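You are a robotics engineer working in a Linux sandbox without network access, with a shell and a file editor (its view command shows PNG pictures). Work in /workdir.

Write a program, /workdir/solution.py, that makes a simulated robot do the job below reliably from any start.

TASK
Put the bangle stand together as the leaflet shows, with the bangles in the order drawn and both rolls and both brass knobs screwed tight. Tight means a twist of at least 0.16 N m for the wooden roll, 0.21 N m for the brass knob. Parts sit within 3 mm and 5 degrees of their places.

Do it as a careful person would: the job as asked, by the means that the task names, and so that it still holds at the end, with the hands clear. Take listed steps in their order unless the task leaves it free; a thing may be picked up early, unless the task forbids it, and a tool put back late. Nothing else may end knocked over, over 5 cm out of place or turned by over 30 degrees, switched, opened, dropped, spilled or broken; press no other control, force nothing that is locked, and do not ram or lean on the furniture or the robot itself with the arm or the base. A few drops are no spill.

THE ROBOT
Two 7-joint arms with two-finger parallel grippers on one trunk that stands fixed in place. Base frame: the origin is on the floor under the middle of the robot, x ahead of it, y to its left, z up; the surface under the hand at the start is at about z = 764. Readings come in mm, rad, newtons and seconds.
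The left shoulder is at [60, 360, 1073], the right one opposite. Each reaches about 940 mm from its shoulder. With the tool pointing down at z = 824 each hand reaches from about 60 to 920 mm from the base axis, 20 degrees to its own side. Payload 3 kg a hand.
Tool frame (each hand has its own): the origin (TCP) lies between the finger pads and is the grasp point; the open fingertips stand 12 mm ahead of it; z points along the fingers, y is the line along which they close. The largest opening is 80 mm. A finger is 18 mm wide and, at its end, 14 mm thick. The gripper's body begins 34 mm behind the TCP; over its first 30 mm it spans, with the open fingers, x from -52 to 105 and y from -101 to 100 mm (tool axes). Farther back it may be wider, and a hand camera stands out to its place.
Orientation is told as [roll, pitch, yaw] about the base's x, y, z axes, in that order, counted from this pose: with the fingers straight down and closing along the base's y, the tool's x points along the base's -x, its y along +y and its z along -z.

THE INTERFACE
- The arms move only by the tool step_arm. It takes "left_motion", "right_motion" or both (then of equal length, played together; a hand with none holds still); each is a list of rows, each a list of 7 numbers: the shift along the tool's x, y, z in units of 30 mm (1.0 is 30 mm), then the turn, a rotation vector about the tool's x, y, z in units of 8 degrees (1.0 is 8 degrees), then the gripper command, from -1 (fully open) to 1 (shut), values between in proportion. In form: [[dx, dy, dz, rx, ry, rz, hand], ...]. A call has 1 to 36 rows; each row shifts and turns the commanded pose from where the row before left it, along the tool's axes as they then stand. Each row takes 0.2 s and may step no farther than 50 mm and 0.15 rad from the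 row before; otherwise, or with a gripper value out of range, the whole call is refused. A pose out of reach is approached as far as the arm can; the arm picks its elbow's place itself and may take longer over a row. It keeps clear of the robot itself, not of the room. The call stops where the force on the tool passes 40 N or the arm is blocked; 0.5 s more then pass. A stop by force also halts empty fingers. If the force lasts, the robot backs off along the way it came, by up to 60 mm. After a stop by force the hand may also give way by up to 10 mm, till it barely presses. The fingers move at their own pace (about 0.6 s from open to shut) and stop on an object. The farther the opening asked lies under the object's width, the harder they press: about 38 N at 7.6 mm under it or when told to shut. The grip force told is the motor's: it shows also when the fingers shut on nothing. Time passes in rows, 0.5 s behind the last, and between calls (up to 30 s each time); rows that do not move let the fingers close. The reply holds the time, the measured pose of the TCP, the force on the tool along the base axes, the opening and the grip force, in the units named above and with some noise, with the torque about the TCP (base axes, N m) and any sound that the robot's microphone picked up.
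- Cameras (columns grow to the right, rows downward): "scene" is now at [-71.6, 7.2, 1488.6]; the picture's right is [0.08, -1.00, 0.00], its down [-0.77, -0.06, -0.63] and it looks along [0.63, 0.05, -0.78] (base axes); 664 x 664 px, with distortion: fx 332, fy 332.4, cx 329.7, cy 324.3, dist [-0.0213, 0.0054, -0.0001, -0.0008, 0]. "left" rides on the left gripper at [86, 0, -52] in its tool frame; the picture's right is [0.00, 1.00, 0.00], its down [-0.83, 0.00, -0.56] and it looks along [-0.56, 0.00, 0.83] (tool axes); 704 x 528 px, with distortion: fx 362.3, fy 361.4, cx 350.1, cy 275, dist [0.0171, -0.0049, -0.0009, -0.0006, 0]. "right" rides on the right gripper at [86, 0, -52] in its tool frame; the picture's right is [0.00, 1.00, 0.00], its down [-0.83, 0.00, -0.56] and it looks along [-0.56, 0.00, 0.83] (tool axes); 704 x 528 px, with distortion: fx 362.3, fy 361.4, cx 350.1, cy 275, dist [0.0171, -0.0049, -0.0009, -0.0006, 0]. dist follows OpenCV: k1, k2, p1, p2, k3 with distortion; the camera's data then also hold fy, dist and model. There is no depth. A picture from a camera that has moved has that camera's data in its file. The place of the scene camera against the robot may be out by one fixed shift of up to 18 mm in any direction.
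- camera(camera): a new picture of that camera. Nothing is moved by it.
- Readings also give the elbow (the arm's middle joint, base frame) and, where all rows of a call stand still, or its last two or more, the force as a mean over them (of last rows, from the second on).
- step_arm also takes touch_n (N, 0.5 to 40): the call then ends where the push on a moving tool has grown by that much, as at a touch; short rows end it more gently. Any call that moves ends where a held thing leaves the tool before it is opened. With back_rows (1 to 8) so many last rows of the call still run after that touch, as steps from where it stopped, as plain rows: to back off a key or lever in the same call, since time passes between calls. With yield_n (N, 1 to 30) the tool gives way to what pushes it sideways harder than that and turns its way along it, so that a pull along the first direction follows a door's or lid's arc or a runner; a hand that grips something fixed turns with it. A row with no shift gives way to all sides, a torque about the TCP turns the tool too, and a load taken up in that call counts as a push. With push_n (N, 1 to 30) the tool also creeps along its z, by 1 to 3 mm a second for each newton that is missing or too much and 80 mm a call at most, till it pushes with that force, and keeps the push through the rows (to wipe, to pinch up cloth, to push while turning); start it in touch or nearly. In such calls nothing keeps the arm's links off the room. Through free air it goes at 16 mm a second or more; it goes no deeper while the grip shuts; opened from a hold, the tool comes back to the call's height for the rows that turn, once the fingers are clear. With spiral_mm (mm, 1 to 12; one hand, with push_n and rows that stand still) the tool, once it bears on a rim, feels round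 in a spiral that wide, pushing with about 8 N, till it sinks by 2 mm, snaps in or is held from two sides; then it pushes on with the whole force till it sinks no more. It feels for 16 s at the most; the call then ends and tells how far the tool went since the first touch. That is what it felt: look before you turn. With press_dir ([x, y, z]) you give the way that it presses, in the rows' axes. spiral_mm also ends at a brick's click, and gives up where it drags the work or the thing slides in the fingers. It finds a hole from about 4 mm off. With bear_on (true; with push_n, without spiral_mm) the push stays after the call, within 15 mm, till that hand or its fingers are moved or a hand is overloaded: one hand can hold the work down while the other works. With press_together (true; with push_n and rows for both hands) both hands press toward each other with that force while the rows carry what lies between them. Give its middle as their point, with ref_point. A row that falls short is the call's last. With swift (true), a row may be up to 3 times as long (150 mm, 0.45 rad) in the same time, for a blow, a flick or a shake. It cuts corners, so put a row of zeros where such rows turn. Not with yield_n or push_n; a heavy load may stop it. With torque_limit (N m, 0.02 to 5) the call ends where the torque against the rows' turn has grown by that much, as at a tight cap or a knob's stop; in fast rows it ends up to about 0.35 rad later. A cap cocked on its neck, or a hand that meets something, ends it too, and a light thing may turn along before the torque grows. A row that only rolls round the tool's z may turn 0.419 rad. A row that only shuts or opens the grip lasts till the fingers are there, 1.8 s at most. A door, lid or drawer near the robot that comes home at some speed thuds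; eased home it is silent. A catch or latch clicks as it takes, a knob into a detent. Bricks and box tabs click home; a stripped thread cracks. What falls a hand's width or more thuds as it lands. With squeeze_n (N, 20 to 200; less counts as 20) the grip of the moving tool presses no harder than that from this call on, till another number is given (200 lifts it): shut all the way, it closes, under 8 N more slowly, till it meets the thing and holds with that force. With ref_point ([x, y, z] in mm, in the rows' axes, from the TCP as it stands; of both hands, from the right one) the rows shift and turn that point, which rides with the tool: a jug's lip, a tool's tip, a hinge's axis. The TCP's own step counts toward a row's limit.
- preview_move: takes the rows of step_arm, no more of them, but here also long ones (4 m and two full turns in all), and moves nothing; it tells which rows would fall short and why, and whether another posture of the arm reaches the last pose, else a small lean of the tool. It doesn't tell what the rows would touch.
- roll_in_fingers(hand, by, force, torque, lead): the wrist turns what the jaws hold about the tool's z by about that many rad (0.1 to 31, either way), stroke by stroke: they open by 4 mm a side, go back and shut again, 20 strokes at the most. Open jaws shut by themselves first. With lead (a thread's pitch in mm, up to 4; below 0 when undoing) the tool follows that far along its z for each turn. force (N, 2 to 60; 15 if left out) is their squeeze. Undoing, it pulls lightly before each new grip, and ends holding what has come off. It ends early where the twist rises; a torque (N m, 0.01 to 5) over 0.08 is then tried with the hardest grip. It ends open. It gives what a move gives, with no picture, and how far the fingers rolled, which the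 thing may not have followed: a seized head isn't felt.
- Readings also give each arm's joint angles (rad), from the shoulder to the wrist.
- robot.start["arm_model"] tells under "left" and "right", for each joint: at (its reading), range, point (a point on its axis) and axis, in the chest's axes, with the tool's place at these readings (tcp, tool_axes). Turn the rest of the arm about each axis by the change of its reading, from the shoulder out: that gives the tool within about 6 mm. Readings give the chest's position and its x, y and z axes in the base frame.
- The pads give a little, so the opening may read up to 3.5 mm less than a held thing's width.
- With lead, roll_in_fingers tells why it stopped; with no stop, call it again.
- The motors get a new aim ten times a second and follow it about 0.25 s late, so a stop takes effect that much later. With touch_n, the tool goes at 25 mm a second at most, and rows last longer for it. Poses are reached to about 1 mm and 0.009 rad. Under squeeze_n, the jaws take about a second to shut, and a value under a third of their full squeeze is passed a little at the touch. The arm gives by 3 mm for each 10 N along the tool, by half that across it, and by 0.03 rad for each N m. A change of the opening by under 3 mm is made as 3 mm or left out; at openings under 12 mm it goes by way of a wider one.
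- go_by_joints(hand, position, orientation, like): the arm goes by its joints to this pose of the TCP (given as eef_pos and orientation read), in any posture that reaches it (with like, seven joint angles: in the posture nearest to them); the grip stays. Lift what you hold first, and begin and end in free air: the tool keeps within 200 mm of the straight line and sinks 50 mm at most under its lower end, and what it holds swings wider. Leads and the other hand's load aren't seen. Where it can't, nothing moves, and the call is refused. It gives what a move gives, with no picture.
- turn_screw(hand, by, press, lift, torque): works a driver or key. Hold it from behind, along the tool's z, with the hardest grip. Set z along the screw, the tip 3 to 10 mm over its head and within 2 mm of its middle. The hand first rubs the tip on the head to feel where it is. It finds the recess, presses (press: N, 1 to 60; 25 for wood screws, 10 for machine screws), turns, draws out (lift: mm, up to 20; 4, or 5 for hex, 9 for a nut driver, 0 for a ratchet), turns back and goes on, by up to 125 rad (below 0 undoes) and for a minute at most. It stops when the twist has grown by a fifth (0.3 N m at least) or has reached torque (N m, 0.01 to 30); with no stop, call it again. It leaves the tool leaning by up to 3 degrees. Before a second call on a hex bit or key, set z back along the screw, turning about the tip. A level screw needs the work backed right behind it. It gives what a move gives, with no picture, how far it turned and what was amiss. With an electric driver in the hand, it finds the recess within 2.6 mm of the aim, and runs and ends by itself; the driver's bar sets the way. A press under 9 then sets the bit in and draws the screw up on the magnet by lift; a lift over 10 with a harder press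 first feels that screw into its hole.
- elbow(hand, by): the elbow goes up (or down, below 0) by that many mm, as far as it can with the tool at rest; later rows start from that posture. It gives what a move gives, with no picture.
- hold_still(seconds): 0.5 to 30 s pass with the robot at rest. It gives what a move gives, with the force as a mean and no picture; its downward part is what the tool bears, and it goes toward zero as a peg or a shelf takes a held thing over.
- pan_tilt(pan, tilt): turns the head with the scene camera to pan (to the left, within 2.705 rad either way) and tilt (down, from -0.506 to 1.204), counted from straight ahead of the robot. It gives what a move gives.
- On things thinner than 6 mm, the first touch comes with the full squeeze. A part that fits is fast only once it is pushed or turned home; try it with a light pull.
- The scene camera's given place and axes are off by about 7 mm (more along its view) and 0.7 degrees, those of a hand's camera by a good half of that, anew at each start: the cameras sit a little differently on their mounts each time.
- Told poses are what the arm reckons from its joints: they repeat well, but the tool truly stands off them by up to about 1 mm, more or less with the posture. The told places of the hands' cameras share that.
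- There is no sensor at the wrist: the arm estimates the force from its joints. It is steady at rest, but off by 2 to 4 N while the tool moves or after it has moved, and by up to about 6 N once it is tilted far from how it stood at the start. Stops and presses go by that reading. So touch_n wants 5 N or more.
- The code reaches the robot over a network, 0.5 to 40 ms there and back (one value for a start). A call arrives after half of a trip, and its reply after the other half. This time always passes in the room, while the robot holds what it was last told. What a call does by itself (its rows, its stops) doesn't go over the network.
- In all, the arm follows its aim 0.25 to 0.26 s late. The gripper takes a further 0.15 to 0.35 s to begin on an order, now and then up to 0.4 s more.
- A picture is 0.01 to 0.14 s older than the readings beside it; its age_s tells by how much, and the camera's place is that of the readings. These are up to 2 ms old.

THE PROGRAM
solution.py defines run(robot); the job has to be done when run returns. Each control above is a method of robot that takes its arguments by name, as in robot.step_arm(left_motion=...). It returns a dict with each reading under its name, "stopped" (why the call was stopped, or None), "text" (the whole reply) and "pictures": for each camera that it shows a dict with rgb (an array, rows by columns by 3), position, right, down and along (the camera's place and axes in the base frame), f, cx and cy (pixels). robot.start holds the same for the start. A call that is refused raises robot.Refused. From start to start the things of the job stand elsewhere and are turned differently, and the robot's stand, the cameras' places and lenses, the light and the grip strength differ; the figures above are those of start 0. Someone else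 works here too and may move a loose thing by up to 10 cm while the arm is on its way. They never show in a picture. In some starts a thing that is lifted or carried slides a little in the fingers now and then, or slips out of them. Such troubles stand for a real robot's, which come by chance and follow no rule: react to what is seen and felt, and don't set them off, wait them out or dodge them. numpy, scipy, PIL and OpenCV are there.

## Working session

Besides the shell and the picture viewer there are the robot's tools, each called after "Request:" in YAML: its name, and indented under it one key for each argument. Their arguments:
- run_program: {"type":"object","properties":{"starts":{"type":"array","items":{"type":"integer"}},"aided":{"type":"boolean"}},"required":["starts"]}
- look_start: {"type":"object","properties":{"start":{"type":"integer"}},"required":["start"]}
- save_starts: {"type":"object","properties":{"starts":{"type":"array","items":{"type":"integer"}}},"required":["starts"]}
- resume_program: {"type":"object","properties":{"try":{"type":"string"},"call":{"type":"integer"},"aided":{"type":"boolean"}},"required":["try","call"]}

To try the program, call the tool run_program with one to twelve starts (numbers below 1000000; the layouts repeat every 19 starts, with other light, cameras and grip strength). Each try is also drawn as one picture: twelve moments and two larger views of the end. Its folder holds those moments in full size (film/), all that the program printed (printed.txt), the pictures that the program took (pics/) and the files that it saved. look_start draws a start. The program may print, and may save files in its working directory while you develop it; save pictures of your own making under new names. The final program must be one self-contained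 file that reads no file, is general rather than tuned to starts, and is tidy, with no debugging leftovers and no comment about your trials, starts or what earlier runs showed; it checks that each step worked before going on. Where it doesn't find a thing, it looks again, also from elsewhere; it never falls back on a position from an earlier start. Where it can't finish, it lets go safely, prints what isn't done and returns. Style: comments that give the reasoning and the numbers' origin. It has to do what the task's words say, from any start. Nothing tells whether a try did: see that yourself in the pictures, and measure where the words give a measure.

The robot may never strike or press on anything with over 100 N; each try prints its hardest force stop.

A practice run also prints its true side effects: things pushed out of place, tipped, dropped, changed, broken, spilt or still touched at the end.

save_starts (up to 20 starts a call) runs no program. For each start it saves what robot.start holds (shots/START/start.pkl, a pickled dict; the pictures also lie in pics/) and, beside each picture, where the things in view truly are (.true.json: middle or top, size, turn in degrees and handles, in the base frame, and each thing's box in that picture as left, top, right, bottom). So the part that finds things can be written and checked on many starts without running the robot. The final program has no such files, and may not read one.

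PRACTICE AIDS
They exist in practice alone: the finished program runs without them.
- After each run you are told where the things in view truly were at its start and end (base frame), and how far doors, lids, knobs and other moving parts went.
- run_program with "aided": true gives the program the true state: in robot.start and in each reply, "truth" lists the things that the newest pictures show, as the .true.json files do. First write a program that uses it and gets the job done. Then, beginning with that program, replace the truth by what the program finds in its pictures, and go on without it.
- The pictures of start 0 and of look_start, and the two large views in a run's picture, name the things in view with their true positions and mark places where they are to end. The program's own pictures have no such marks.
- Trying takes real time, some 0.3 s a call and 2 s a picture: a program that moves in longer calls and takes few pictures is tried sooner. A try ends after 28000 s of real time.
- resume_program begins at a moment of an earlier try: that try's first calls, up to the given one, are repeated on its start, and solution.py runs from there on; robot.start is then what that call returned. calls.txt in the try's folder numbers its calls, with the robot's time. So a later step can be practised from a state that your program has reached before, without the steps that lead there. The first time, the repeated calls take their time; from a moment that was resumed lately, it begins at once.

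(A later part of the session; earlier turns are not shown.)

Request:
run_program:
  starts: [23,26,28,33]
  aided: true

```text
start 23: the program ran to its end; ended at 1253 s after 841 calls; force stops 0; side effects: none; picture: runs/011_start23/film.png
truly, at the start (base frame, mm): bangle stand base middle [545.0, -30.0, 789.0], turned -90.0 degrees; top bar middle [707.0, -109.0, 779.0], turned -112.0 degrees; red bangle middle [560.0, -210.0, 780.0], turned -90.0 degrees; yellow bangle middle [470.0, 245.0, 780.0], turned -90.0 degrees; green bangle middle [476.0, -364.0, 780.0], turned 41.0 degrees; blue bangle middle [560.0, 150.0, 780.0], turned -90.0 degrees; white bangle middle [361.0, -217.0, 771.0], turned 96.0 degrees; purple bangle middle [565.0, 245.0, 780.0], turned -90.0 degrees; wooden roll middle [730.0, 175.0, 794.0], turned 146.0 degrees; wooden roll middle [739.0, -255.0, 794.0], turned -118.0 degrees; brass knob middle [655.0, 220.0, 783.0], turned -90.0 degrees; brass knob middle [655.0, -280.0, 783.0], turned -90.0 degrees; bangle stand kit board middle [580.0, -30.0, 768.0], turned -90.0 degrees; bangle stand leaflet middle [874.0, 52.0, 897.0], turned -89.0 degrees
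truly, at the end (base frame, mm): bangle stand base middle [575.0, -28.0, 789.0], turned -103.0 degrees; top bar middle [575.0, -29.0, 865.0], turned -103.0 degrees; red bangle middle [589.0, 26.0, 800.0], turned -119.0 degrees; yellow bangle middle [591.0, 25.0, 814.0], turned -168.0 degrees; green bangle middle [590.0, 24.0, 828.0], turned 121.0 degrees; blue bangle middle [560.0, -89.0, 800.0], turned -83.0 degrees; white bangle middle [561.0, -87.0, 814.0], turned 46.0 degrees; purple bangle middle [562.0, -86.0, 828.0], turned -171.0 degrees; wooden roll middle [588.0, 29.0, 838.0], turned 18.0 degrees; wooden roll middle [562.0, -85.0, 838.0], turned -157.0 degrees; brass knob middle [588.0, 29.0, 882.0], turned -43.0 degrees; brass knob middle [699.0, -198.0, 783.0], turned 54.0 degrees; yellow t-shirt middle [376.0, -678.0, 775.0], its own corners (two of the hem, then the upper outer ends) [[486.0, -650.0, 777.0], [485.0, -725.0, 772.0], [406.0, -744.0, 773.0], [405.0, -614.0, 775.0]], the middle of its top edge [488.0, -673.0, 773.0], 29% lying open
truly, parts that move: right tool box catch turns from 0 (shut) to 100 (open) degrees: 0 at the start, 0 to 0 on the way, 0 at the end
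The left roll took a twist of 0.60 N m.
The right roll took a twist of 0.53 N m.
The red bangle sits 2.6 mm off.
The blue bangle sits 3.2 mm off.
The yellow bangle sits 3.0 mm off.
Trying again, as the fingers did not get the green bangle.
The green bangle sits 3.5 mm off.
The left knob took a twist of 0.36 N m.
Trying again, as the right arm fell short of a pose.
Trying again, as the right arm fell short of a pose.
Trying again, as the right arm fell short of a pose.
Trying again, as the knob slipped out of the fingers.
Trying again, as the base is not in sight.
Trying again, as the right arm fell short of a pose.
Trying again, as the base is not in sight.
Not done: right knob

start 26: the program ran to its end; ended at 1239 s after 854 calls; force stops 0; side effects: none; picture: runs/011_start26/film.png
truly, at the start (base frame, mm): bangle stand base middle [594.0, -73.0, 789.0], turned -89.0 degrees; top bar middle [737.0, -104.0, 779.0], turned 49.0 degrees; red bangle middle [613.0, -252.0, 780.0], turned -89.0 degrees; yellow bangle middle [513.0, 201.0, 780.0], turned -89.0 degrees; green bangle middle [530.0, -379.0, 780.0], turned -168.0 degrees; blue bangle middle [605.0, 108.0, 780.0], turned -89.0 degrees; white bangle middle [484.0, -250.0, 780.0], turned -103.0 degrees; purple bangle middle [608.0, 203.0, 780.0], turned -89.0 degrees; wooden roll middle [709.0, 49.0, 794.0], turned -141.0 degrees; wooden roll middle [769.0, -259.0, 794.0], turned -13.0 degrees; brass knob middle [698.0, 180.0, 783.0], turned -89.0 degrees; brass knob middle [709.0, -320.0, 783.0], turned -89.0 degrees; bangle stand kit board middle [629.0, -72.0, 768.0], turned -89.0 degrees; bangle stand leaflet middle [928.0, 19.0, 897.0], turned -88.0 degrees; rubber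 mallet middle [710.0, -550.0, 793.0], turned 6.0 degrees; right tool box catch middle [688.0, -727.0, 896.0], turned to 0.0 degrees (shut 0.0, open 100.0)
truly, at the end (base frame, mm): bangle stand base middle [603.0, -80.0, 789.0], turned -90.0 degrees; top bar middle [752.0, -206.0, 779.0], turned 75.0 degrees; red bangle middle [608.0, -23.0, 800.0], turned -55.0 degrees; yellow bangle middle [604.0, -21.0, 814.0], turned -169.0 degrees; green bangle middle [604.0, -17.0, 828.0], turned -162.0 degrees; blue bangle middle [604.0, -137.0, 800.0], turned -68.0 degrees; white bangle middle [601.0, -142.0, 814.0], turned -38.0 degrees; purple bangle middle [603.0, -138.0, 828.0], turned -173.0 degrees; wooden roll middle [603.0, -138.0, 838.0], turned -85.0 degrees; wooden roll middle [603.0, -22.0, 838.0], turned 116.0 degrees; brass knob middle [699.0, 179.0, 783.0], turned -89.0 degrees; brass knob middle [710.0, -321.0, 783.0], turned -89.0 degrees; yellow t-shirt middle [426.0, -728.0, 775.0], its own corners (two of the hem, then the upper outer ends) [[536.0, -700.0, 777.0], [535.0, -775.0, 772.0], [456.0, -794.0, 773.0], [455.0, -664.0, 775.0]], the middle of its top edge [538.0, -723.0, 773.0], 29% lying open
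truly, parts that move: right tool box catch turns from 0 (shut) to 100 (open) degrees: 0 at the start, 0 to 0 on the way, 0 at the end
Trying again, as the roll is not where it was.
Trying again, as the roll is not where it was.
The left roll took a twist of 0.60 N m.
The right roll took a twist of 0.28 N m.
The red bangle sits 4.6 mm off.
The white bangle sits 5.7 mm off.
Trying again, as the stand is not where it was.
Trying again, as the bar does not go onto its stud.
Trying again, as the bar does not go onto its stud.
Trying again, as the right arm fell short of a pose.
Trying again, as the right arm fell short of a pose.
Trying again, as the right arm fell short of a pose.
Trying again, as the bar is not where it was.
Not done: top bar, left knob, right knob

start 28: the program ran to its end; ended at 1203 s after 825 calls; force stops 0; side effects: none; picture: runs/011_start28/film.png
truly, at the start (base frame, mm): bangle stand base middle [645.0, 20.0, 789.0], turned -90.0 degrees; top bar middle [765.0, 20.0, 779.0], turned -90.0 degrees; red bangle middle [660.0, -160.0, 780.0], turned -90.0 degrees; yellow bangle middle [570.0, 295.0, 780.0], turned -90.0 degrees; green bangle middle [439.0, -153.0, 771.0], turned -161.0 degrees; blue bangle middle [660.0, 200.0, 780.0], turned -90.0 degrees; white bangle middle [505.0, -275.0, 779.0], turned -93.0 degrees; purple bangle middle [665.0, 295.0, 780.0], turned -90.0 degrees; wooden roll middle [826.0, 184.0, 794.0], turned 74.0 degrees; wooden roll middle [826.0, -21.0, 794.0], turned -106.0 degrees; brass knob middle [755.0, 270.0, 783.0], turned -90.0 degrees; brass knob middle [755.0, -230.0, 783.0], turned -90.0 degrees; bangle stand kit board middle [680.0, 20.0, 768.0], turned -90.0 degrees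; rubber mallet middle [760.0, -450.0, 793.0], turned 6.0 degrees; right tool box catch middle [738.0, -627.0, 896.0], turned to 0.0 degrees (shut 0.0, open 100.0)
truly, at the end (base frame, mm): bangle stand base middle [682.0, 34.0, 789.0], turned -97.0 degrees; top bar middle [683.0, 34.0, 865.0], turned -97.0 degrees; red bangle middle [692.0, 94.0, 800.0], turned -145.0 degrees; yellow bangle middle [691.0, 94.0, 814.0], turned -85.0 degrees; green bangle middle [690.0, 94.0, 828.0], turned 174.0 degrees; blue bangle middle [678.0, -26.0, 800.0], turned -121.0 degrees; white bangle middle [678.0, -22.0, 814.0], turned -22.0 degrees; purple bangle middle [678.0, -24.0, 828.0], turned -110.0 degrees; wooden roll middle [689.0, 91.0, 838.0], turned -98.0 degrees; wooden roll middle [675.0, -24.0, 838.0], turned 35.0 degrees; brass knob middle [689.0, 91.0, 882.0], turned 60.0 degrees; brass knob middle [675.0, -24.0, 887.0], turned 148.0 degrees; yellow t-shirt middle [476.0, -628.0, 775.0], its own corners (two of the hem, then the upper outer ends) [[586.0, -600.0, 777.0], [585.0, -675.0, 772.0], [506.0, -694.0, 773.0], [506.0, -564.0, 775.0]], the middle of its top edge [588.0, -623.0, 773.0], 29% lying open
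truly, parts that move: right tool box catch turns from 0 (shut) to 100 (open) degrees: 0 at the start, 0 to 0 on the way, 0 at the end
The left roll took a twist of 0.67 N m.
The right roll took a twist of 0.32 N m.
The red bangle sits 3.4 mm off.
The blue bangle sits 2.7 mm off.
The left knob took a twist of 0.31 N m.
Trying again, as the knob is not on its seat.
Trying again, as no knob is in sight.
Trying again, as no knob is in sight.
Trying again, as no knob is in sight.
Trying again, as no knob is in sight.
Trying again, as the base is not in sight.
Trying again, as the base is not in sight.
Not done: right knob

start 33: the program ran to its end; ended at 1440 s after 968 calls; force stops 0; side effects: none; picture: runs/011_start33/film.png
truly, at the start (base frame, mm): bangle stand base middle [595.0, 20.0, 789.0], turned -90.0 degrees; top bar middle [766.0, 194.0, 779.0], turned 86.0 degrees; red bangle middle [610.0, -160.0, 780.0], turned -90.0 degrees; yellow bangle middle [520.0, 295.0, 780.0], turned -90.0 degrees; green bangle middle [550.0, -289.0, 780.0], turned 10.0 degrees; blue bangle middle [610.0, 200.0, 780.0], turned -90.0 degrees; white bangle middle [434.0, -201.0, 776.0], turned 29.0 degrees; purple bangle middle [615.0, 295.0, 780.0], turned -90.0 degrees; wooden roll middle [723.0, 11.0, 794.0], turned 167.0 degrees; wooden roll middle [779.0, -103.0, 794.0], turned -61.0 degrees; brass knob middle [705.0, 270.0, 783.0], turned -90.0 degrees; brass knob middle [705.0, -230.0, 783.0], turned -90.0 degrees; rubber mallet middle [710.0, -450.0, 793.0], turned 6.0 degrees; right tool box catch middle [688.0, -627.0, 896.0], turned to 0.0 degrees (shut 0.0, open 100.0); bangle stand leaflet middle [947.0, 127.0, 897.0], turned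 -93.0 degrees; bangle stand kit board middle [630.0, 20.0, 768.0], turned -90.0 degrees
truly, at the end (base frame, mm): bangle stand base middle [616.0, 15.0, 789.0], turned -96.0 degrees; top bar middle [616.0, 16.0, 865.0], turned 84.0 degrees; red bangle middle [620.0, 68.0, 800.0], turned -57.0 degrees; yellow bangle middle [620.0, 72.0, 814.0], turned -74.0 degrees; green bangle middle [621.0, 73.0, 828.0], turned 16.0 degrees; blue bangle middle [609.0, -48.0, 800.0], turned -146.0 degrees; white bangle middle [610.0, -40.0, 814.0], turned 86.0 degrees; purple bangle middle [612.0, -47.0, 828.0], turned -177.0 degrees; wooden roll middle [621.0, 72.0, 838.0], turned -43.0 degrees; wooden roll middle [610.0, -43.0, 838.0], turned 71.0 degrees; brass knob middle [621.0, 72.0, 882.0], turned 58.0 degrees; brass knob middle [497.0, 19.0, 783.0], turned -90.0 degrees; yellow t-shirt middle [426.0, -628.0, 775.0], its own corners (two of the hem, then the upper outer ends) [[536.0, -600.0, 777.0], [535.0, -675.0, 772.0], [456.0, -694.0, 773.0], [456.0, -564.0, 775.0]], the middle of its top edge [538.0, -623.0, 773.0], 29% lying open; right tool box catch middle [688.0, -627.0, 896.0], turned to 0.0 degrees (shut 0.0, open 100.0)
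truly, parts that move: right tool box catch turns from 0 (shut) to 100 (open) degrees: 0 at the start, 0 to 0 on the way, 0 at the end
The left roll took a twist of 0.36 N m.
Trying again, as the roll is not where it was.
The right roll took a twist of 0.49 N m.
The red bangle sits 3.3 mm off.
The blue bangle sits 4.4 mm off.
The purple bangle sits 4.6 mm off.
The left knob took a twist of 0.56 N m.
Trying again, as the right arm fell short of a pose.
Trying again, as the right arm fell short of a pose.
Trying again, as the right arm fell short of a pose.
Trying again, as the right arm fell short of a pose.
Trying again, as the right arm fell short of a pose.
Trying again, as the knob is not where it was.
Trying again, as no knob is in sight.
Not done: right knob
```

```bash
cd /workdir/runs; for s in 23 26 28 33; do echo == $s; grep -E "STEP|PRINT Try|DONE" 011_start$s/log.txt | sed -E 's/, /,/g; s/ lean[0-9.]+//g; s/tilt0 //g' | awk '/DONE/{print $1,$4,$6,$8,$9; next} /STEP/{next} {print}' | cut -c1-130; done
```

```text
== 23
[121 base@[547.5,-33.0,787.5] yaw-93.0 roll@[550.7,24.8,836.1] err[-0.3,-0.2,-1.9]
[237 base@[564.6,-25.1,788.2] yaw-100.0 roll@[554.8,-82.3,836.7] err[-0.2,2.7,-1.3]
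[270 base@[564.5,-29.3,789.6] yaw-100.0 red bangle@[574.4,27.8,800.5]
[295 base@[564.5,-28.9,788.8] yaw-100.0 blue bangle@[554.5,-86.0,800.0]
[327 base@[563.3,-27.0,788.0] yaw-100.0 yellow bangle@[573.7,30.1,813.1]
[354 base@[565.4,-27.1,788.3] yaw-100.0 white bangle@[553.7,-83.9,813.2]
[366 498] PRINT Trying again,as the fingers did not get the green bangle.
[412 base@[564.6,-28.7,789.1] yaw-100.0 green bangle@[574.6,28.4,828.1]
[439 base@[564.1,-28.0,787.3] yaw-100.0 purple bangle@[553.8,-85.0,826.4]
[467 base@[564.5,-28.3,787.8] yaw-100.0 bar@[564.8,-28.4,863.8] err[0.8,-0.4,-1.2]
[598 base@[573.8,-28.2,788.1] yaw-103.0 knob@[586.9,28.6,880.7] err[-1.1,-0.4,-1.3]
[623 906] PRINT Trying again,as the right arm fell short of a pose.
[671 980] PRINT Trying again,as the right arm fell short of a pose.
[719 1054] PRINT Trying again,as the right arm fell short of a pose.
[762 1122] PRINT Trying again,as the knob slipped out of the fingers.
[780 1145] PRINT Trying again,as the base is not in sight.
[811 1214] PRINT Trying again,as the right arm fell short of a pose.
[841 1253] PRINT Trying again,as the base is not in sight.
== 26
[26 68] PRINT Trying again,as the roll is not where it was.
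[74 155] PRINT Trying again,as the roll is not where it was.
[195 base@[597.0,-75.6,787.6] yaw-91.0 roll@[597.8,-17.7,836.2] err[-0.2,-0.7,-1.8]
[297 base@[602.7,-79.6,788.3] yaw-90.0 roll@[601.9,-137.6,836.7] err[-0.1,0.4,-1.3]
[328 base@[602.6,-79.5,788.3] yaw-90.0 red bangle@[603.0,-21.5,799.2]
[355 base@[602.1,-80.0,787.7] yaw-90.0 blue bangle@[601.8,-137.9,799.0]
[381 base@[602.1,-79.7,788.4] yaw-90.0 yellow bangle@[602.9,-21.7,813.4]
[407 base@[602.1,-79.9,787.8] yaw-90.0 white bangle@[601.9,-137.8,813.1]
[435 base@[602.8,-79.2,788.0] yaw-90.0 green bangle@[603.2,-21.2,826.9]
[462 base@[602.5,-79.6,787.8] yaw-90.0 purple bangle@[601.9,-137.5,826.9]
[483 712] PRINT Trying again,as the stand is not where it was.
[556 807] PRINT Trying again,as the bar does not go onto its stud.
[632 903] PRINT Trying again,as the bar does not go onto its stud.
[726 1020] PRINT Trying again,as the right arm fell short of a pose.
[775 1102] PRINT Trying again,as the right arm fell short of a pose.
[820 1177] PRINT Trying again,as the right arm fell short of a pose.
[853 1236] PRINT Trying again,as the bar is not where it was.
== 28
[140 base@[648.5,18.8,788.1] yaw-93.0 roll@[652.0,76.6,836.8] err[-1.0,-0.4,-1.2]
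[280 base@[656.6,28.0,787.3] yaw-92.0 roll@[654.4,-29.9,835.9] err[-1.6,0.1,-2.1]
[310 base@[657.4,26.8,788.1] yaw-92.0 red bangle@[659.4,84.8,799.0]
[338 base@[657.4,28.3,788.0] yaw-92.0 blue bangle@[655.1,-29.6,798.9]
[364 base@[657.3,28.5,788.7] yaw-92.0 yellow bangle@[659.4,86.5,813.7]
[394 base@[656.6,26.8,788.0] yaw-92.0 white bangle@[654.7,-31.1,813.2]
[420 base@[657.4,28.4,788.8] yaw-92.0 green bangle@[659.5,86.4,827.8]
[447 base@[657.4,28.2,788.1] yaw-92.0 purple bangle@[655.2,-29.8,827.2]
[492 base@[657.7,29.2,787.6] yaw-92.0 bar@[657.7,29.0,863.6] err[0.7,-1.0,-1.4]
[666 base@[675.1,25.7,788.8] yaw-97.0 knob@[682.6,82.9,881.4] err[1.6,2.9,-0.6]
[720 1021] PRINT Trying again,as the knob is not on its seat.
[739 1047] PRINT Trying again,as no knob is in sight.
[756 1081] PRINT Trying again,as no knob is in sight.
[773 1115] PRINT Trying again,as no knob is in sight.
[790 1146] PRINT Trying again,as no knob is in sight.
[808 1176] PRINT Trying again,as the base is not in sight.
[825 1203] PRINT Trying again,as the base is not in sight.
== 33
[181 base@[598.8,15.6,788.7] yaw-92.0 roll@[600.7,73.5,837.2] err[0.7,-0.5,-0.8]
[190 291] PRINT Trying again,as the roll is not where it was.
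[328 base@[606.1,16.9,789.3] yaw-94.0 roll@[602.6,-41.0,837.7] err[0.6,0.0,-0.3]
[354 base@[606.7,16.2,789.6] yaw-94.0 red bangle@[610.3,74.0,800.8]
[385 base@[605.9,18.1,789.0] yaw-94.0 blue bangle@[601.8,-39.8,800.0]
[414 base@[605.5,18.1,788.8] yaw-94.0 yellow bangle@[609.4,75.9,814.0]
[445 base@[605.8,16.3,789.7] yaw-94.0 white bangle@[602.1,-41.7,814.5]
[474 base@[606.6,16.0,789.4] yaw-94.0 green bangle@[610.0,73.9,828.5]
[501 base@[605.7,17.9,788.6] yaw-94.0 purple bangle@[601.8,-40.0,827.6]
[535 base@[605.8,17.7,788.1] yaw-94.0 bar@[605.7,17.7,864.1] err[0.7,-0.3,-0.9]
[671 base@[615.6,14.7,789.0] yaw-96.0 knob@[621.3,72.6,881.9] err[0.3,0.6,-0.1]
[702 1009] PRINT Trying again,as the right arm fell short of a pose.
[753 1094] PRINT Trying again,as the right arm fell short of a pose.
[797 1167] PRINT Trying again,as the right arm fell short of a pose.
[842 1246] PRINT Trying again,as the right arm fell short of a pose.
[886 1326] PRINT Trying again,as the right arm fell short of a pose.
[950 1420] PRINT Trying again,as the knob is not where it was.
[968 1440] PRINT Trying again,as no knob is in sight.
```

```bash
cd /workdir/dev; wc -l *.py; cat build.sh; cat a_geo.py b_shapes.py
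```

```text
   171 a_geo.py
    75 b_shapes.py
   211 c_fit.py
    29 cal1.py
    29 cal2.py
     7 cam.py
   241 d_see.py
    32 dims.py
    27 dims2.py
   183 e_arm.py
     9 ed.py
    18 ex1.py
    29 ex2.py
    15 ex3.py
    27 ex4.py
    74 ex5.py
    51 ex6.py
    36 ex7.py
    34 ex8.py
   176 f_plan.py
   439 g_job.py
    17 lay.py
    61 lib0.py
    51 lib1.py
    15 mont.py
    38 off.py
    13 rv.py
    13 sq.py
    11 t1.py
    11 t10.py
    12 t11.py
    10 t12.py
    20 t13.py
    55 t14.py
    25 t15.py
     8 t2.py
    18 t3.py
    24 t4.py
    12 t5.py
    22 t6.py
    20 t7.py
    26 t8.py
    11 t9.py
    79 z_dev.py
  2485 total
#!/bin/sh
cd /workdir/dev
cat a_geo.py b_shapes.py c_fit.py d_see.py e_arm.py f_plan.py g_job.py "$@" > ../solution.py
python3 -m py_compile ../solution.py && python3 -m pyflakes ../solution.py 2>/dev/null; rm -rf ../__pycache__
"""Puts the bangle stand together: rolls, bangles, top bar, knobs.

Lengths are in mm, angles in rad unless a name says degrees. A pose is a 4 x 4 matrix.
"""
import collections
import functools
import heapq
import itertools

import cv2
import numpy as np
from scipy.ndimage import maximum_filter
from scipy.spatial import ConvexHull, cKDTree
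from scipy.spatial.transform import Rotation

X, Y, Z = np.eye(3)
DEG = np.pi / 180


# ---------------------------------------------------------------- geometry

def pose(position=(0, 0, 0), turn=(0, 0, 0)):
    """The pose with this position and this rotation (a matrix or a rotation vector)."""
    result = np.eye(4)
    turn = np.asarray(turn, float)
    result[:3, :3] = turn if turn.ndim == 2 else cv2.Rodrigues(turn)[0]
    result[:3, 3] = position
    return result


def inverse(frame):
    return pose(-frame[:3, 3] @ frame[:3, :3], frame[:3, :3].T)


def apply(frame, points):
    return np.asarray(points, float) @ frame[:3, :3].T + frame[:3, 3]


def shifted(frame, by):
    return pose(frame[:3, 3] + by, frame[:3, :3])


def raised(frame, by):
    return shifted(frame, by * Z)


def spun(frame, angle, about=None):
    """The pose turned about the vertical through a point (its own origin if none is given)."""
    about = frame[:3, 3] if about is None else about
    return pose(about, angle * Z) @ shifted(frame, -about)


def unit(vector):
    return vector / (np.linalg.norm(vector) + 1e-12)


def rotation_vector(frame):
    return Rotation.from_matrix(frame[:3, :3]).as_rotvec()


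def heading(vector):
    return np.arctan2(vector[1], vector[0])


def wrapped(angle):
    return (angle + np.pi) % (2 * np.pi) - np.pi


def lean(frame):
    """The angle between a part's own z and the vertical."""
    return np.arccos(np.clip(frame[2, 2], -1, 1))


def apart(a, b):
    """The level distance between two poses."""
    return np.linalg.norm(a[:2, 3] - b[:2, 3])


def circle(radius, z, x=0, y=0, sides=48):
    angle = np.linspace(0, 2 * np.pi, sides + 1)
    return np.c_[x + radius * np.cos(angle), y + radius * np.sin(angle), np.full(sides + 1, z)]


def turned(profile, x=0, y=0, sides=48):
    """The corners of a solid of revolution with the profile [(radius, z), ...]."""
    return np.vstack([circle(radius, z, x, y, sides) for radius, z in profile])


def outline(half_x, half_y, z, radius=0):
    """A closed rectangle, its corners rounded by the radius."""
    ring = circle(radius, z, sides=24)
    corners = [ring[6 * i:6 * i + (7 if radius else 1)] + [sx * (half_x - radius), sy * (half_y - radius), 0]
               for i, (sx, sy) in enumerate([(1, 1), (-1, 1), (-1, -1), (1, -1)])]
    return np.vstack(corners + [corners[0][:1]])


def box(xs, ys, zs):
    return np.array(list(itertools.product(xs, ys, zs)), float)


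def along(lines, spacing):
    """Evenly spaced points on polylines, and the lines' directions there."""
    starts = np.vstack([line[:-1] for line in lines])
    steps = np.vstack([np.diff(line, axis=0) for line in lines])
    lengths = np.linalg.norm(steps, axis=1) + 1e-9
    ends = np.cumsum(lengths)
    marks = np.arange(spacing / 2, ends[-1], spacing)
    index = np.searchsorted(ends, marks)
    directions = steps[index] / lengths[index, None]
    return starts[index] + directions * (marks - ends[index] + lengths[index])[:, None], directions


class Shape:
    """A thing as convex solids, whose silhouettes are edges in a picture, and further sharp lines.

    A ring has a bore (radius, height of its upper rim), through which one can look.
    """

    def __init__(self, solids, lines=(), bore=None):
        self.solids, self.lines, self.bore = solids, list(lines), bore
        self.faces = [np.unique(ConvexHull(solid).equations.round(5), axis=0) for solid in solids]
        self.corners = np.vstack(self.solids + self.lines)
        self.low, self.high = self.corners.min(0), self.corners.max(0)
        self.middle = (self.low + self.high) / 2

    def skin(self):
        """Points about 3 mm apart all over the surface."""
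        random, points = np.random.default_rng(0), [self.corners]
        for solid in self.solids:
            for triangle in solid[ConvexHull(solid).simplices]:
                area = np.linalg.norm(np.cross(*(triangle[1:] - triangle[0]))) / 2
                points.append(random.dirichlet([0.7] * 3, int(area / 3) + 1) @ triangle)
        points = np.vstack(points)
        return points[np.unique((points / 3).round(), axis=0, return_index=True)[1]]

    def core(self):
        """Points well inside the material, at which a picture shows the thing's colour."""
        if self.bore:
            return circle(self.bore[0] + 1.4, 0.7 * self.bore[1], sides=32)
        body = self.solids[0]
        return body.mean(0) + 0.6 * (self.skin[::len(self.skin) // 60] - body.mean(0))

    def edges(self, eye, spacing):
        """Points on the edges that an eye sees, and the edges' directions (all in the thing's frame)."""
        lines = list(self.lines)
        for solid in self.solids:
            rays = solid - eye
            ahead = (rays / np.linalg.norm(rays, axis=1, keepdims=True)).mean(0)
            flat = rays @ np.linalg.svd(ahead[None])[2][1:].T / np.maximum(rays @ ahead, 1)[:, None]
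            rim = cv2.convexHull(np.float32(100 * flat), returnPoints=False)[:, 0]
            lines.append(solid[np.r_[rim, rim[0]]])
        points, directions = along(lines, spacing)
        shown = ~self.hides(points, eye, -0.25)
        return points[shown], directions[shown]

    def hides(self, points, eye, margin):
        """Which sight lines pass through the solids grown by the margin (all in the thing's frame)."""
        hidden = np.zeros(len(points), bool)
        for faces in self.faces:
            outside = points @ faces[:, :3].T + faces[:, 3] - margin
            rate = (eye - points) @ faces[:, :3].T + 1e-9
            crossing = -outside / rate
            enter = np.where(rate < 0, crossing, 0).max(1).clip(0)
            hidden |= enter < np.where(rate > 0, crossing, 1).min(1)
        if self.bore:
            radius, top = self.bore
            at_rim = points + (eye - points) * ((top - points[:, 2]) / (eye[2] - points[:, 2]))[:, None]
            hidden &= np.maximum(np.hypot(*points.T[:2]), np.hypot(*at_rim.T[:2])) > radius + 0.05
        return hidden


# ---------------------------------------------------------------- the kit and the hand
# All sizes were measured in close pictures. A part's frame lies in the middle of its underside,
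# z up as it sits in the finished stand, y along the base or the bar.

TABLE_Z = 764
BOARD_HALF, BOARD_HEIGHT = (170, 380), 9
BASE_HEIGHT, BASE_STUD, STUD_Y, STUD_RADIUS = 20, 12, 58, 4
ROLL_RADIUS, ROLL_BODY, ROLL_LENGTH = 21, 66, 89
BANGLE_RADIUS, BANGLE_HEIGHT = 30, 14
BAR_HALF, BAR_HEIGHT = (16, 82), 12
KNOB_RADIUS, KNOB_BAND, KNOB_HEIGHT = 14, 11.3, 21
LEAFLET_SLANT = pose(Z, 27 * DEG * Y)


def stud(z0, z1, y=0):
    return turned([(3.8, z0), (3.8, z1 - 1), (2.8, z1)], y=y, sides=16)


SHAPES = {
    # The board's short edges count three times, as its grain looks much like the long ones.
    'board': Shape([np.vstack([outline(*BOARD_HALF, z) for z in (0, BOARD_HEIGHT)])],
                   [outline(*BOARD_HALF, BOARD_HEIGHT)[i:i + 2] for i in (0, 2, 0, 2)]),
    'base': Shape([np.vstack([outline(52 - cut, 110 - cut, z, 26 - cut)
                              for cut, z in [(1, 0), (0, 1), (0, BASE_HEIGHT - 2.7), (2.7, BASE_HEIGHT)]])]
                  + [stud(BASE_HEIGHT, BASE_HEIGHT + BASE_STUD, y) for y in (STUD_Y, -STUD_Y)]),
    'roll': Shape([turned([(ROLL_RADIUS, 0), (ROLL_RADIUS, ROLL_BODY - 4), (17, ROLL_BODY)]),
                   stud(ROLL_BODY, ROLL_LENGTH)],
                  [circle(ROLL_RADIUS, z) for z in (0, 14, ROLL_BODY - 4)] + [circle(17, ROLL_BODY), circle(5, 0)]),
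    'bangle': Shape([turned([(28.4, 0), (29.3, 0.9), (29.3, BANGLE_HEIGHT - 0.9), (28.4, BANGLE_HEIGHT)])],
                    [circle(26.6, z) for z in (0.4, BANGLE_HEIGHT - 0.4)], bore=(26.6, BANGLE_HEIGHT - 0.4)),
    'bar': Shape([np.vstack([outline(*BAR_HALF, z) for z in (0, BAR_HEIGHT)])],
                 [outline(*BAR_HALF, BAR_HEIGHT)] + [circle(4.7, BAR_HEIGHT, y=y) for y in (STUD_Y, -STUD_Y)]),
    'knob': Shape([turned([(KNOB_RADIUS, 0)] + [(KNOB_RADIUS * np.cos(a), KNOB_BAND + 10 * np.sin(a))
                                                 for a in np.linspace(0, 1.5, 9)], sides=32)],
                  [circle(KNOB_RADIUS, KNOB_BAND), circle(KNOB_RADIUS, 0), circle(4.5, 0)]),
    # The leaflet (A3) leans back by 27 degrees; its lines are the frames of its lower pictures.
    'leaflet': Shape([apply(LEAFLET_SLANT, box((0, 2), (-210, 210), (3, 297)))],
                     [apply(LEAFLET_SLANT, line) for line in
                      [[(0, y, 10), (0, y, 187)] for y in (-200, -67, 67, 200)]
                      + [[(0, -200, z), (0, 200, z)] for z in (10, 99, 187)]]),
}


@functools.lru_cache
def stand_shape(rolls, with_base=True):
    """So many rolls on their seats, the left one first, with or without the base."""
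    roll, seats = SHAPES['roll'], [(0, y, BASE_HEIGHT) for y in (STUD_Y, -STUD_Y)][:rolls]
    return Shape(SHAPES['base'].solids * with_base + [solid + seat for solid in roll.solids for seat in seats],
                 [line + seat for line in roll.lines for seat in seats])


def mirrored(pieces, gap):
    """Both fingers' pieces, given for one finger with y counted from the face of its pad."""
    return [(piece + gap / 2 * Y) * [1, side, 1] for piece in pieces for side in (1, -1)]


FINGER = [box((-9, 9), (0, 14), (-8, 12)),
          np.vstack([box((-9, 9), (6, 16), (-8,)), box((-11, 11), (10, 27), (-37,))])]

# The fingers' sharp edges as the hand's camera sees them, from which its true place is found.
FINGER_EDGES = [np.array(line, float) for line in (
    [(9, 0, 10.3), (9, 14.45, 10.3), (9, 14.45, -5)], [(9, 9.35, 10.3), (9, 9.35, -5)],
    [(9, 8.2, -5), (-8, 8.2, -5), (-8, 1, -5)], [(9, 16.45, -6), (9, 26.7, -21)])]
CAMERA_MOUNT = pose([86.4, 0, -52.4], -34.25 * DEG * Y) @ pose(turn=90 * DEG * Z)


@functools.lru_cache
def hand_boxes(gap):
    """The corners of boxes round the fingers and, with 3 mm to spare, the body, cable box, camera and wrist."""
    fingers = [box((-9, 9), (0, 14.5), (-8, 12)), box((-10, 10), (2, 21), (-15, -8)), box((-11, 11), (6, 27), (-34, -15))]
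    return np.array(mirrored(fingers, gap) + [
        box((-24, 24), (-104, 104), (-108, -31)), box((-55, -21), (-28, 28), (-108, -44)),
        box((21, 111), (-27, 27), (-93, -51)), box((-53, 53), (-53, 53), (-270, -108))])
```

```bash
cd /workdir/dev; cat c_fit.py
```

```text
# ---------------------------------------------------------------- fitting shapes to pictures

# A map of all of the table that the arms reach.
CELL = 2
MAP_CORNER = np.array([140, -720])
MAP_POINTS = np.dstack([*np.mgrid[MAP_CORNER[0]:1200:CELL, MAP_CORNER[1]:720:CELL],
                        np.full((530, 720), TABLE_Z)]).astype(np.float32)


class View:
    """A picture with its camera (x right, y down, z along the view) and the hand that it shows."""

    # Changes of hue count double: shadows and wood grain are mostly changes of brightness.
    OPPONENT = np.float32([[1 / 3, 1 / 3, 1 / 3], [1.5, -1.5, 0], [0, 1.5, -1.5]])

    def __init__(self, hand, picture, camera, tool, gap):
        self.hand, self.lens = hand, picture
        self.camera, self.tool, self.gap = camera, tool, gap
        self.rgb = cv2.GaussianBlur(np.float32(picture['rgb']), (0, 0), 0.7)
        self.tone = cv2.transform(np.log(self.rgb + 12), self.OPPONENT)
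        self.fingers = Shape(mirrored(FINGER, gap))

    def project(self, points):
        seen = (points - self.camera[:3, 3]) @ self.camera[:3, :3]
        depth = np.maximum(seen[..., 2], 1)
        x, y = np.clip(seen[..., 0] / depth, -3, 3), np.clip(seen[..., 1] / depth, -3, 3)
        k1, k2, p1, p2, _ = self.lens['dist']
        r2 = np.minimum(x * x + y * y, 2.5)
        radial = 1 + k1 * r2 + k2 * r2 * r2
        u = x * radial + 2 * p1 * x * y + p2 * (r2 + 2 * x * x)
        v = y * radial + 2 * p2 * x * y + p1 * (r2 + 2 * y * y)
        return np.stack([self.lens['cx'] + self.lens['f'] * u, self.lens['cy'] + self.lens['fy'] * v], -1)

    def inside(self, pixels, border=4):
        return ((pixels > border) & (pixels < np.array(self.rgb.shape[1::-1]) - 1 - border)).all(-1)

    def open_to(self, points, others):
        """Which points are in the picture and behind neither the fingers nor the others."""
        clear = self.inside(self.project(points))
        for shape, frame, margin in others:
            back = inverse(frame)
            clear &= ~shape.hides(apply(back, points), apply(back, self.camera[:3, 3]), margin)
        return clear

    def from_above(self, image):
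        """The image laid on the table's map, and where on the map it shows the table."""
        pixels = self.project(MAP_POINTS)
        shown = np.ones(self.rgb.shape[:2], np.float32)
        for solid in self.fingers.solids:
            cv2.fillConvexPoly(shown, cv2.convexHull(np.int32(self.project(apply(self.tool, solid)))), 0)
        shown = cv2.erode(shown, np.ones((13, 13)))
        ahead = (MAP_POINTS - self.camera[:3, 3]) @ self.camera[:3, 2] > 0
        # Blur first, as a cell of the map covers several pixels of a close picture.
        blur = 0.4 * CELL * self.lens['f'] / (self.camera[2, 3] - TABLE_Z)
        return (sample(cv2.GaussianBlur(image, (0, 0), blur), pixels),
                ahead & self.inside(pixels) & (sample(shown, pixels) > 0.5))

    def grain(self):
        """For each cell of the map: cosine and sine of twice an edge's direction, and 1 if it is seen."""
        tone, shown = self.from_above(self.tone)
        dx, dy = np.gradient(tone, axis=(0, 1))
        energy = (dx * dx + dy * dy).sum(2) + 0.04 ** 2
        field = np.dstack([(dy * dy - dx * dx).sum(2) / energy, -2 * (dx * dy).sum(2) / energy, np.ones_like(energy)])
        field[[0, -1]] = field[:, [0, -1]] = 0
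        return np.float32(cv2.GaussianBlur(field * shown[..., None], (0, 0), 1.0))


def sample(image, pixels):
    return cv2.remap(image, np.float32(pixels), None, cv2.INTER_LINEAR, borderMode=cv2.BORDER_REPLICATE)


def edges_seen(shape, frame, view, others):
    """Points about 5 pixels apart on the edges that the view should show, and their directions."""
    eye = apply(inverse(frame), view.camera[:3, 3])
    points, directions = shape.edges(eye, 5 * np.linalg.norm(eye - shape.middle) / view.lens['f'])
    points, directions = apply(frame, points), directions @ frame[:3, :3].T
    shown = view.open_to(points, others)
    return points[shown], directions[shown]


def edge_evidence(points, directions, view, pivot, reach):
    """Searches the picture across each edge point, up to the reach (pixels) to either side.

    Gives the offsets and strengths (0 to 1) of the steps found there, and how far each point
    goes across its edge for a small shift and turn of the thing about the pivot.
    """
    pixels = view.project(points)
    flow = view.project(points[:, None] + 0.01 * np.eye(3)) - pixels[:, None]
    tangent = np.einsum('nk,nkj->nj', directions, flow)
    tangent /= np.linalg.norm(tangent, axis=1, keepdims=True) + 1e-12
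    normal = tangent[:, ::-1] * [1, -1]
    by_shift = np.einsum('nkj,nj->nk', flow, normal) / 0.01
    slope = np.c_[by_shift, np.cross(points - pivot, by_shift)]

    offsets = np.arange(-reach - 2, reach + 3.)
    line = pixels[:, None] + offsets[:, None] * normal[:, None]
    tones = [sample(view.tone, line + side * tangent[:, None]) for side in (-2, -1, 0, 1, 2)]
    profile = np.mean(tones, 0)
    step = np.linalg.norm(profile[:, 2:] - profile[:, :-2], axis=2) / 2
    lengthwise = np.linalg.norm(tones[0] + tones[1] - tones[3] - tones[4], axis=2)[:, 2:-2] / 6
    before, here, after = step[:, :-2], step[:, 1:-1], step[:, 2:]
    peak = (here > before) & (here >= after)
    # A step of 3 % a pixel is twice the pictures' grain; an edge that runs aslant is another edge.
    strength = peak * here ** 2 / (here ** 2 + 0.03 ** 2 + 6 * lengthwise ** 2)
    between = np.where(peak, (before - after) / (2 * (before - 2 * here + after) - 1e-9), 0)
    best = np.argsort(-strength, axis=1)[:, :max(4, reach)]
    return np.take_along_axis(offsets[2:-2] + between, best, 1), np.take_along_axis(strength, best, 1), slope


def best_change(offsets, strengths, slope, home, blur, tries):
    """The change of the pose that lays most edge points on steps of the picture.

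    The slope is per unit of the expected error, and home is the change back to the expected pose.
    """
    def agreement(changes, width):
        miss = offsets - (changes @ slope.T)[..., None]
        return strengths * np.exp(-0.5 * (miss / width) ** 2)

    def merit(changes, width):
        return agreement(changes, width).max(2).mean(1) - 0.008 * ((changes - home) ** 2).sum(1)

    changes = np.zeros((1, 6))
    if tries:
        drawn = np.vstack([changes, home + np.random.default_rng(0).normal(size=(tries, 6))])
        changes = drawn[np.argsort(-merit(np.float32(drawn), blur))[:12]]
    for width in np.geomspace(blur, 0.8, 10):
        weights = agreement(changes, width)
        weights /= weights.sum(2, keepdims=True) + 0.15
        # Neighbouring points err alike, so about eight of them count as one measurement.
        normal = np.einsum('cn,ni,nj->cij', weights.sum(2), slope, slope) / (8 * width ** 2) + np.eye(6)
        pull = (weights * offsets).sum(2) @ slope / (8 * width ** 2) + home
        changes = np.linalg.solve(normal, pull[..., None])[..., 0]
    best = changes[np.argmax(merit(changes, 1.0))]
    return best, agreement(best[None], 1.0).max(2)[0]


def fit(shape, guess, views, error, axes=None, others=(), fingers=True):
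    """Fits a shape's pose to the views. Gives the pose and the share of its edges that were found.

    The error is that expected of the guess: three shifts and three turns (degrees) along the axes.
    """
    axes = np.eye(3) if axes is None else axes[:3, :3]
    scale = np.kron(np.eye(2), axes) * (np.array(error) * [1, 1, 1, DEG, DEG, DEG])
    frame, total, score = guess, np.zeros(6), 0
    pivot = apply(guess, shape.middle)
    for tries in (1500, 300, 0):
        reach = 4
        seen = [(view, *edges_seen(shape, frame, view, [*others, *[(view.fingers, view.tool, 1.5)] * fingers]))
                for view in views]
        seen = [each for each in seen if len(each[1]) > 8]
        if sum(len(points) for _, points, _ in seen) < 20:
            return frame, 0
        middle = apply(frame, shape.middle)
        if tries:
            spread = max(np.linalg.norm(edge_evidence(p[::4], d[::4], view, middle, 1)[2] @ scale, axis=1).mean()
                         for view, p, d in seen)
            reach = int(np.clip(2.5 * spread * (1 if tries > 1000 else 0.3), 5, 45))
        found = [edge_evidence(points, directions, view, middle, reach) for view, points, directions in seen]
        offsets, strengths, slope = [np.float32(np.vstack(each)) for each in zip(*found)]
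        thin = slice(None, None, 1 + len(slope) // 150 if tries else 1)
        change, agreed = best_change(offsets[thin], strengths[thin], (slope @ scale)[thin], -total,
                                     max(1.2, reach / 8), tries)
        total = total + change
        step = scale @ total
        frame = pose(pivot + step[:3], step[3:]) @ pose(-pivot) @ guess
        score = agreed.mean()
    return frame, score


def likely_poses(shape, stances, views, low, high, count):
    """Slides the shape over the table between two corners, in each stance, and gives the best places."""
    step, tile = 4, 40
    xs, ys = np.arange(low[0], high[0], step), np.arange(low[1], high[1], step)
    sums = np.zeros((len(stances), len(xs), len(ys), 2), np.float32)
    for view, i, j in itertools.product(views, range(0, len(xs), tile), range(0, len(ys), tile)):
        # Within one tile the camera sees nearly the same edges of the shape.
        eye, x, y = view.camera[:3, 3], xs[i:i + tile], ys[j:j + tile]
        centre = np.array([x.mean(), y.mean(), TABLE_Z + BOARD_HEIGHT / 2])
        if not view.inside(view.project(centre), -150):
            continue
        for total, stance in zip(sums, stances):
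            frame = shifted(stance, centre)
            points, directions = shape.edges(apply(inverse(frame), eye), np.ptp(shape.corners, axis=0).max() / 10)
            rays, directions = apply(frame, points) - eye, directions @ frame[:3, :3].T
            rays, directions = rays[rays[:, 2] < -30], directions[rays[:, 2] < -30]
            angle = 2 * heading((directions - rays * directions[:, 2:] / rays[:, 2:]).T)
            stretch = (TABLE_Z - eye[2]) / rays[:, 2:]
            rows, columns = [np.int32((eye[k] + (rays[:, k, None] + line - centre[k]) * stretch - MAP_CORNER[k]) / CELL
                                      + 0.5).clip(0, MAP_POINTS.shape[k] - 1) for k, line in enumerate((x, y))]
            met = view.grain.reshape(-1, 3).take(rows[:, :, None] * MAP_POINTS.shape[1] + columns[:, None], axis=0)
            weights = np.zeros((len(rays), 3, 2), np.float32)
            weights[:, 0, 0], weights[:, 1, 0], weights[:, 2, 1] = np.cos(angle), np.sin(angle), 1
            total[i:i + tile, j:j + tile] += np.tensordot(met, weights, ([0, 3], [0, 1])) / max(len(rays), 1)
    scores = sums[..., 0] / (sums[..., 1] + 0.5)
    peaks = np.argwhere((scores > 0.05) & (scores == maximum_filter(scores, (3, 7, 7))))
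    peaks = peaks[np.argsort(-scores[tuple(peaks.T)])[:count]]
    return [shifted(stances[k], (xs[i], ys[j], 0)) for k, i, j in peaks]


def true_mount(view):
    """The camera's pose on the hand, from where it sees the fingers. Gives it with the fit's score."""
    shape = Shape([], mirrored(FINGER_EDGES, view.gap))
    # The camera may sit up to 7 mm and 0.6 degrees off its drawing.
    frame, _ = max((fit(shape, view.tool @ pose(offset), [view], (2, 2, 2, 0.3, 0.3, 0.3), view.tool, fingers=False)
                    for offset in box(*[(-4, 0, 4)] * 3)), key=lambda result: result[1])
    frame, score = fit(shape, pose(frame[:3, 3], view.tool[:3, :3]), [view], (3, 3, 3, 0.3, 0.3, 0.3), view.tool,
                       fingers=False)
    return inverse(frame) @ view.camera, score
```

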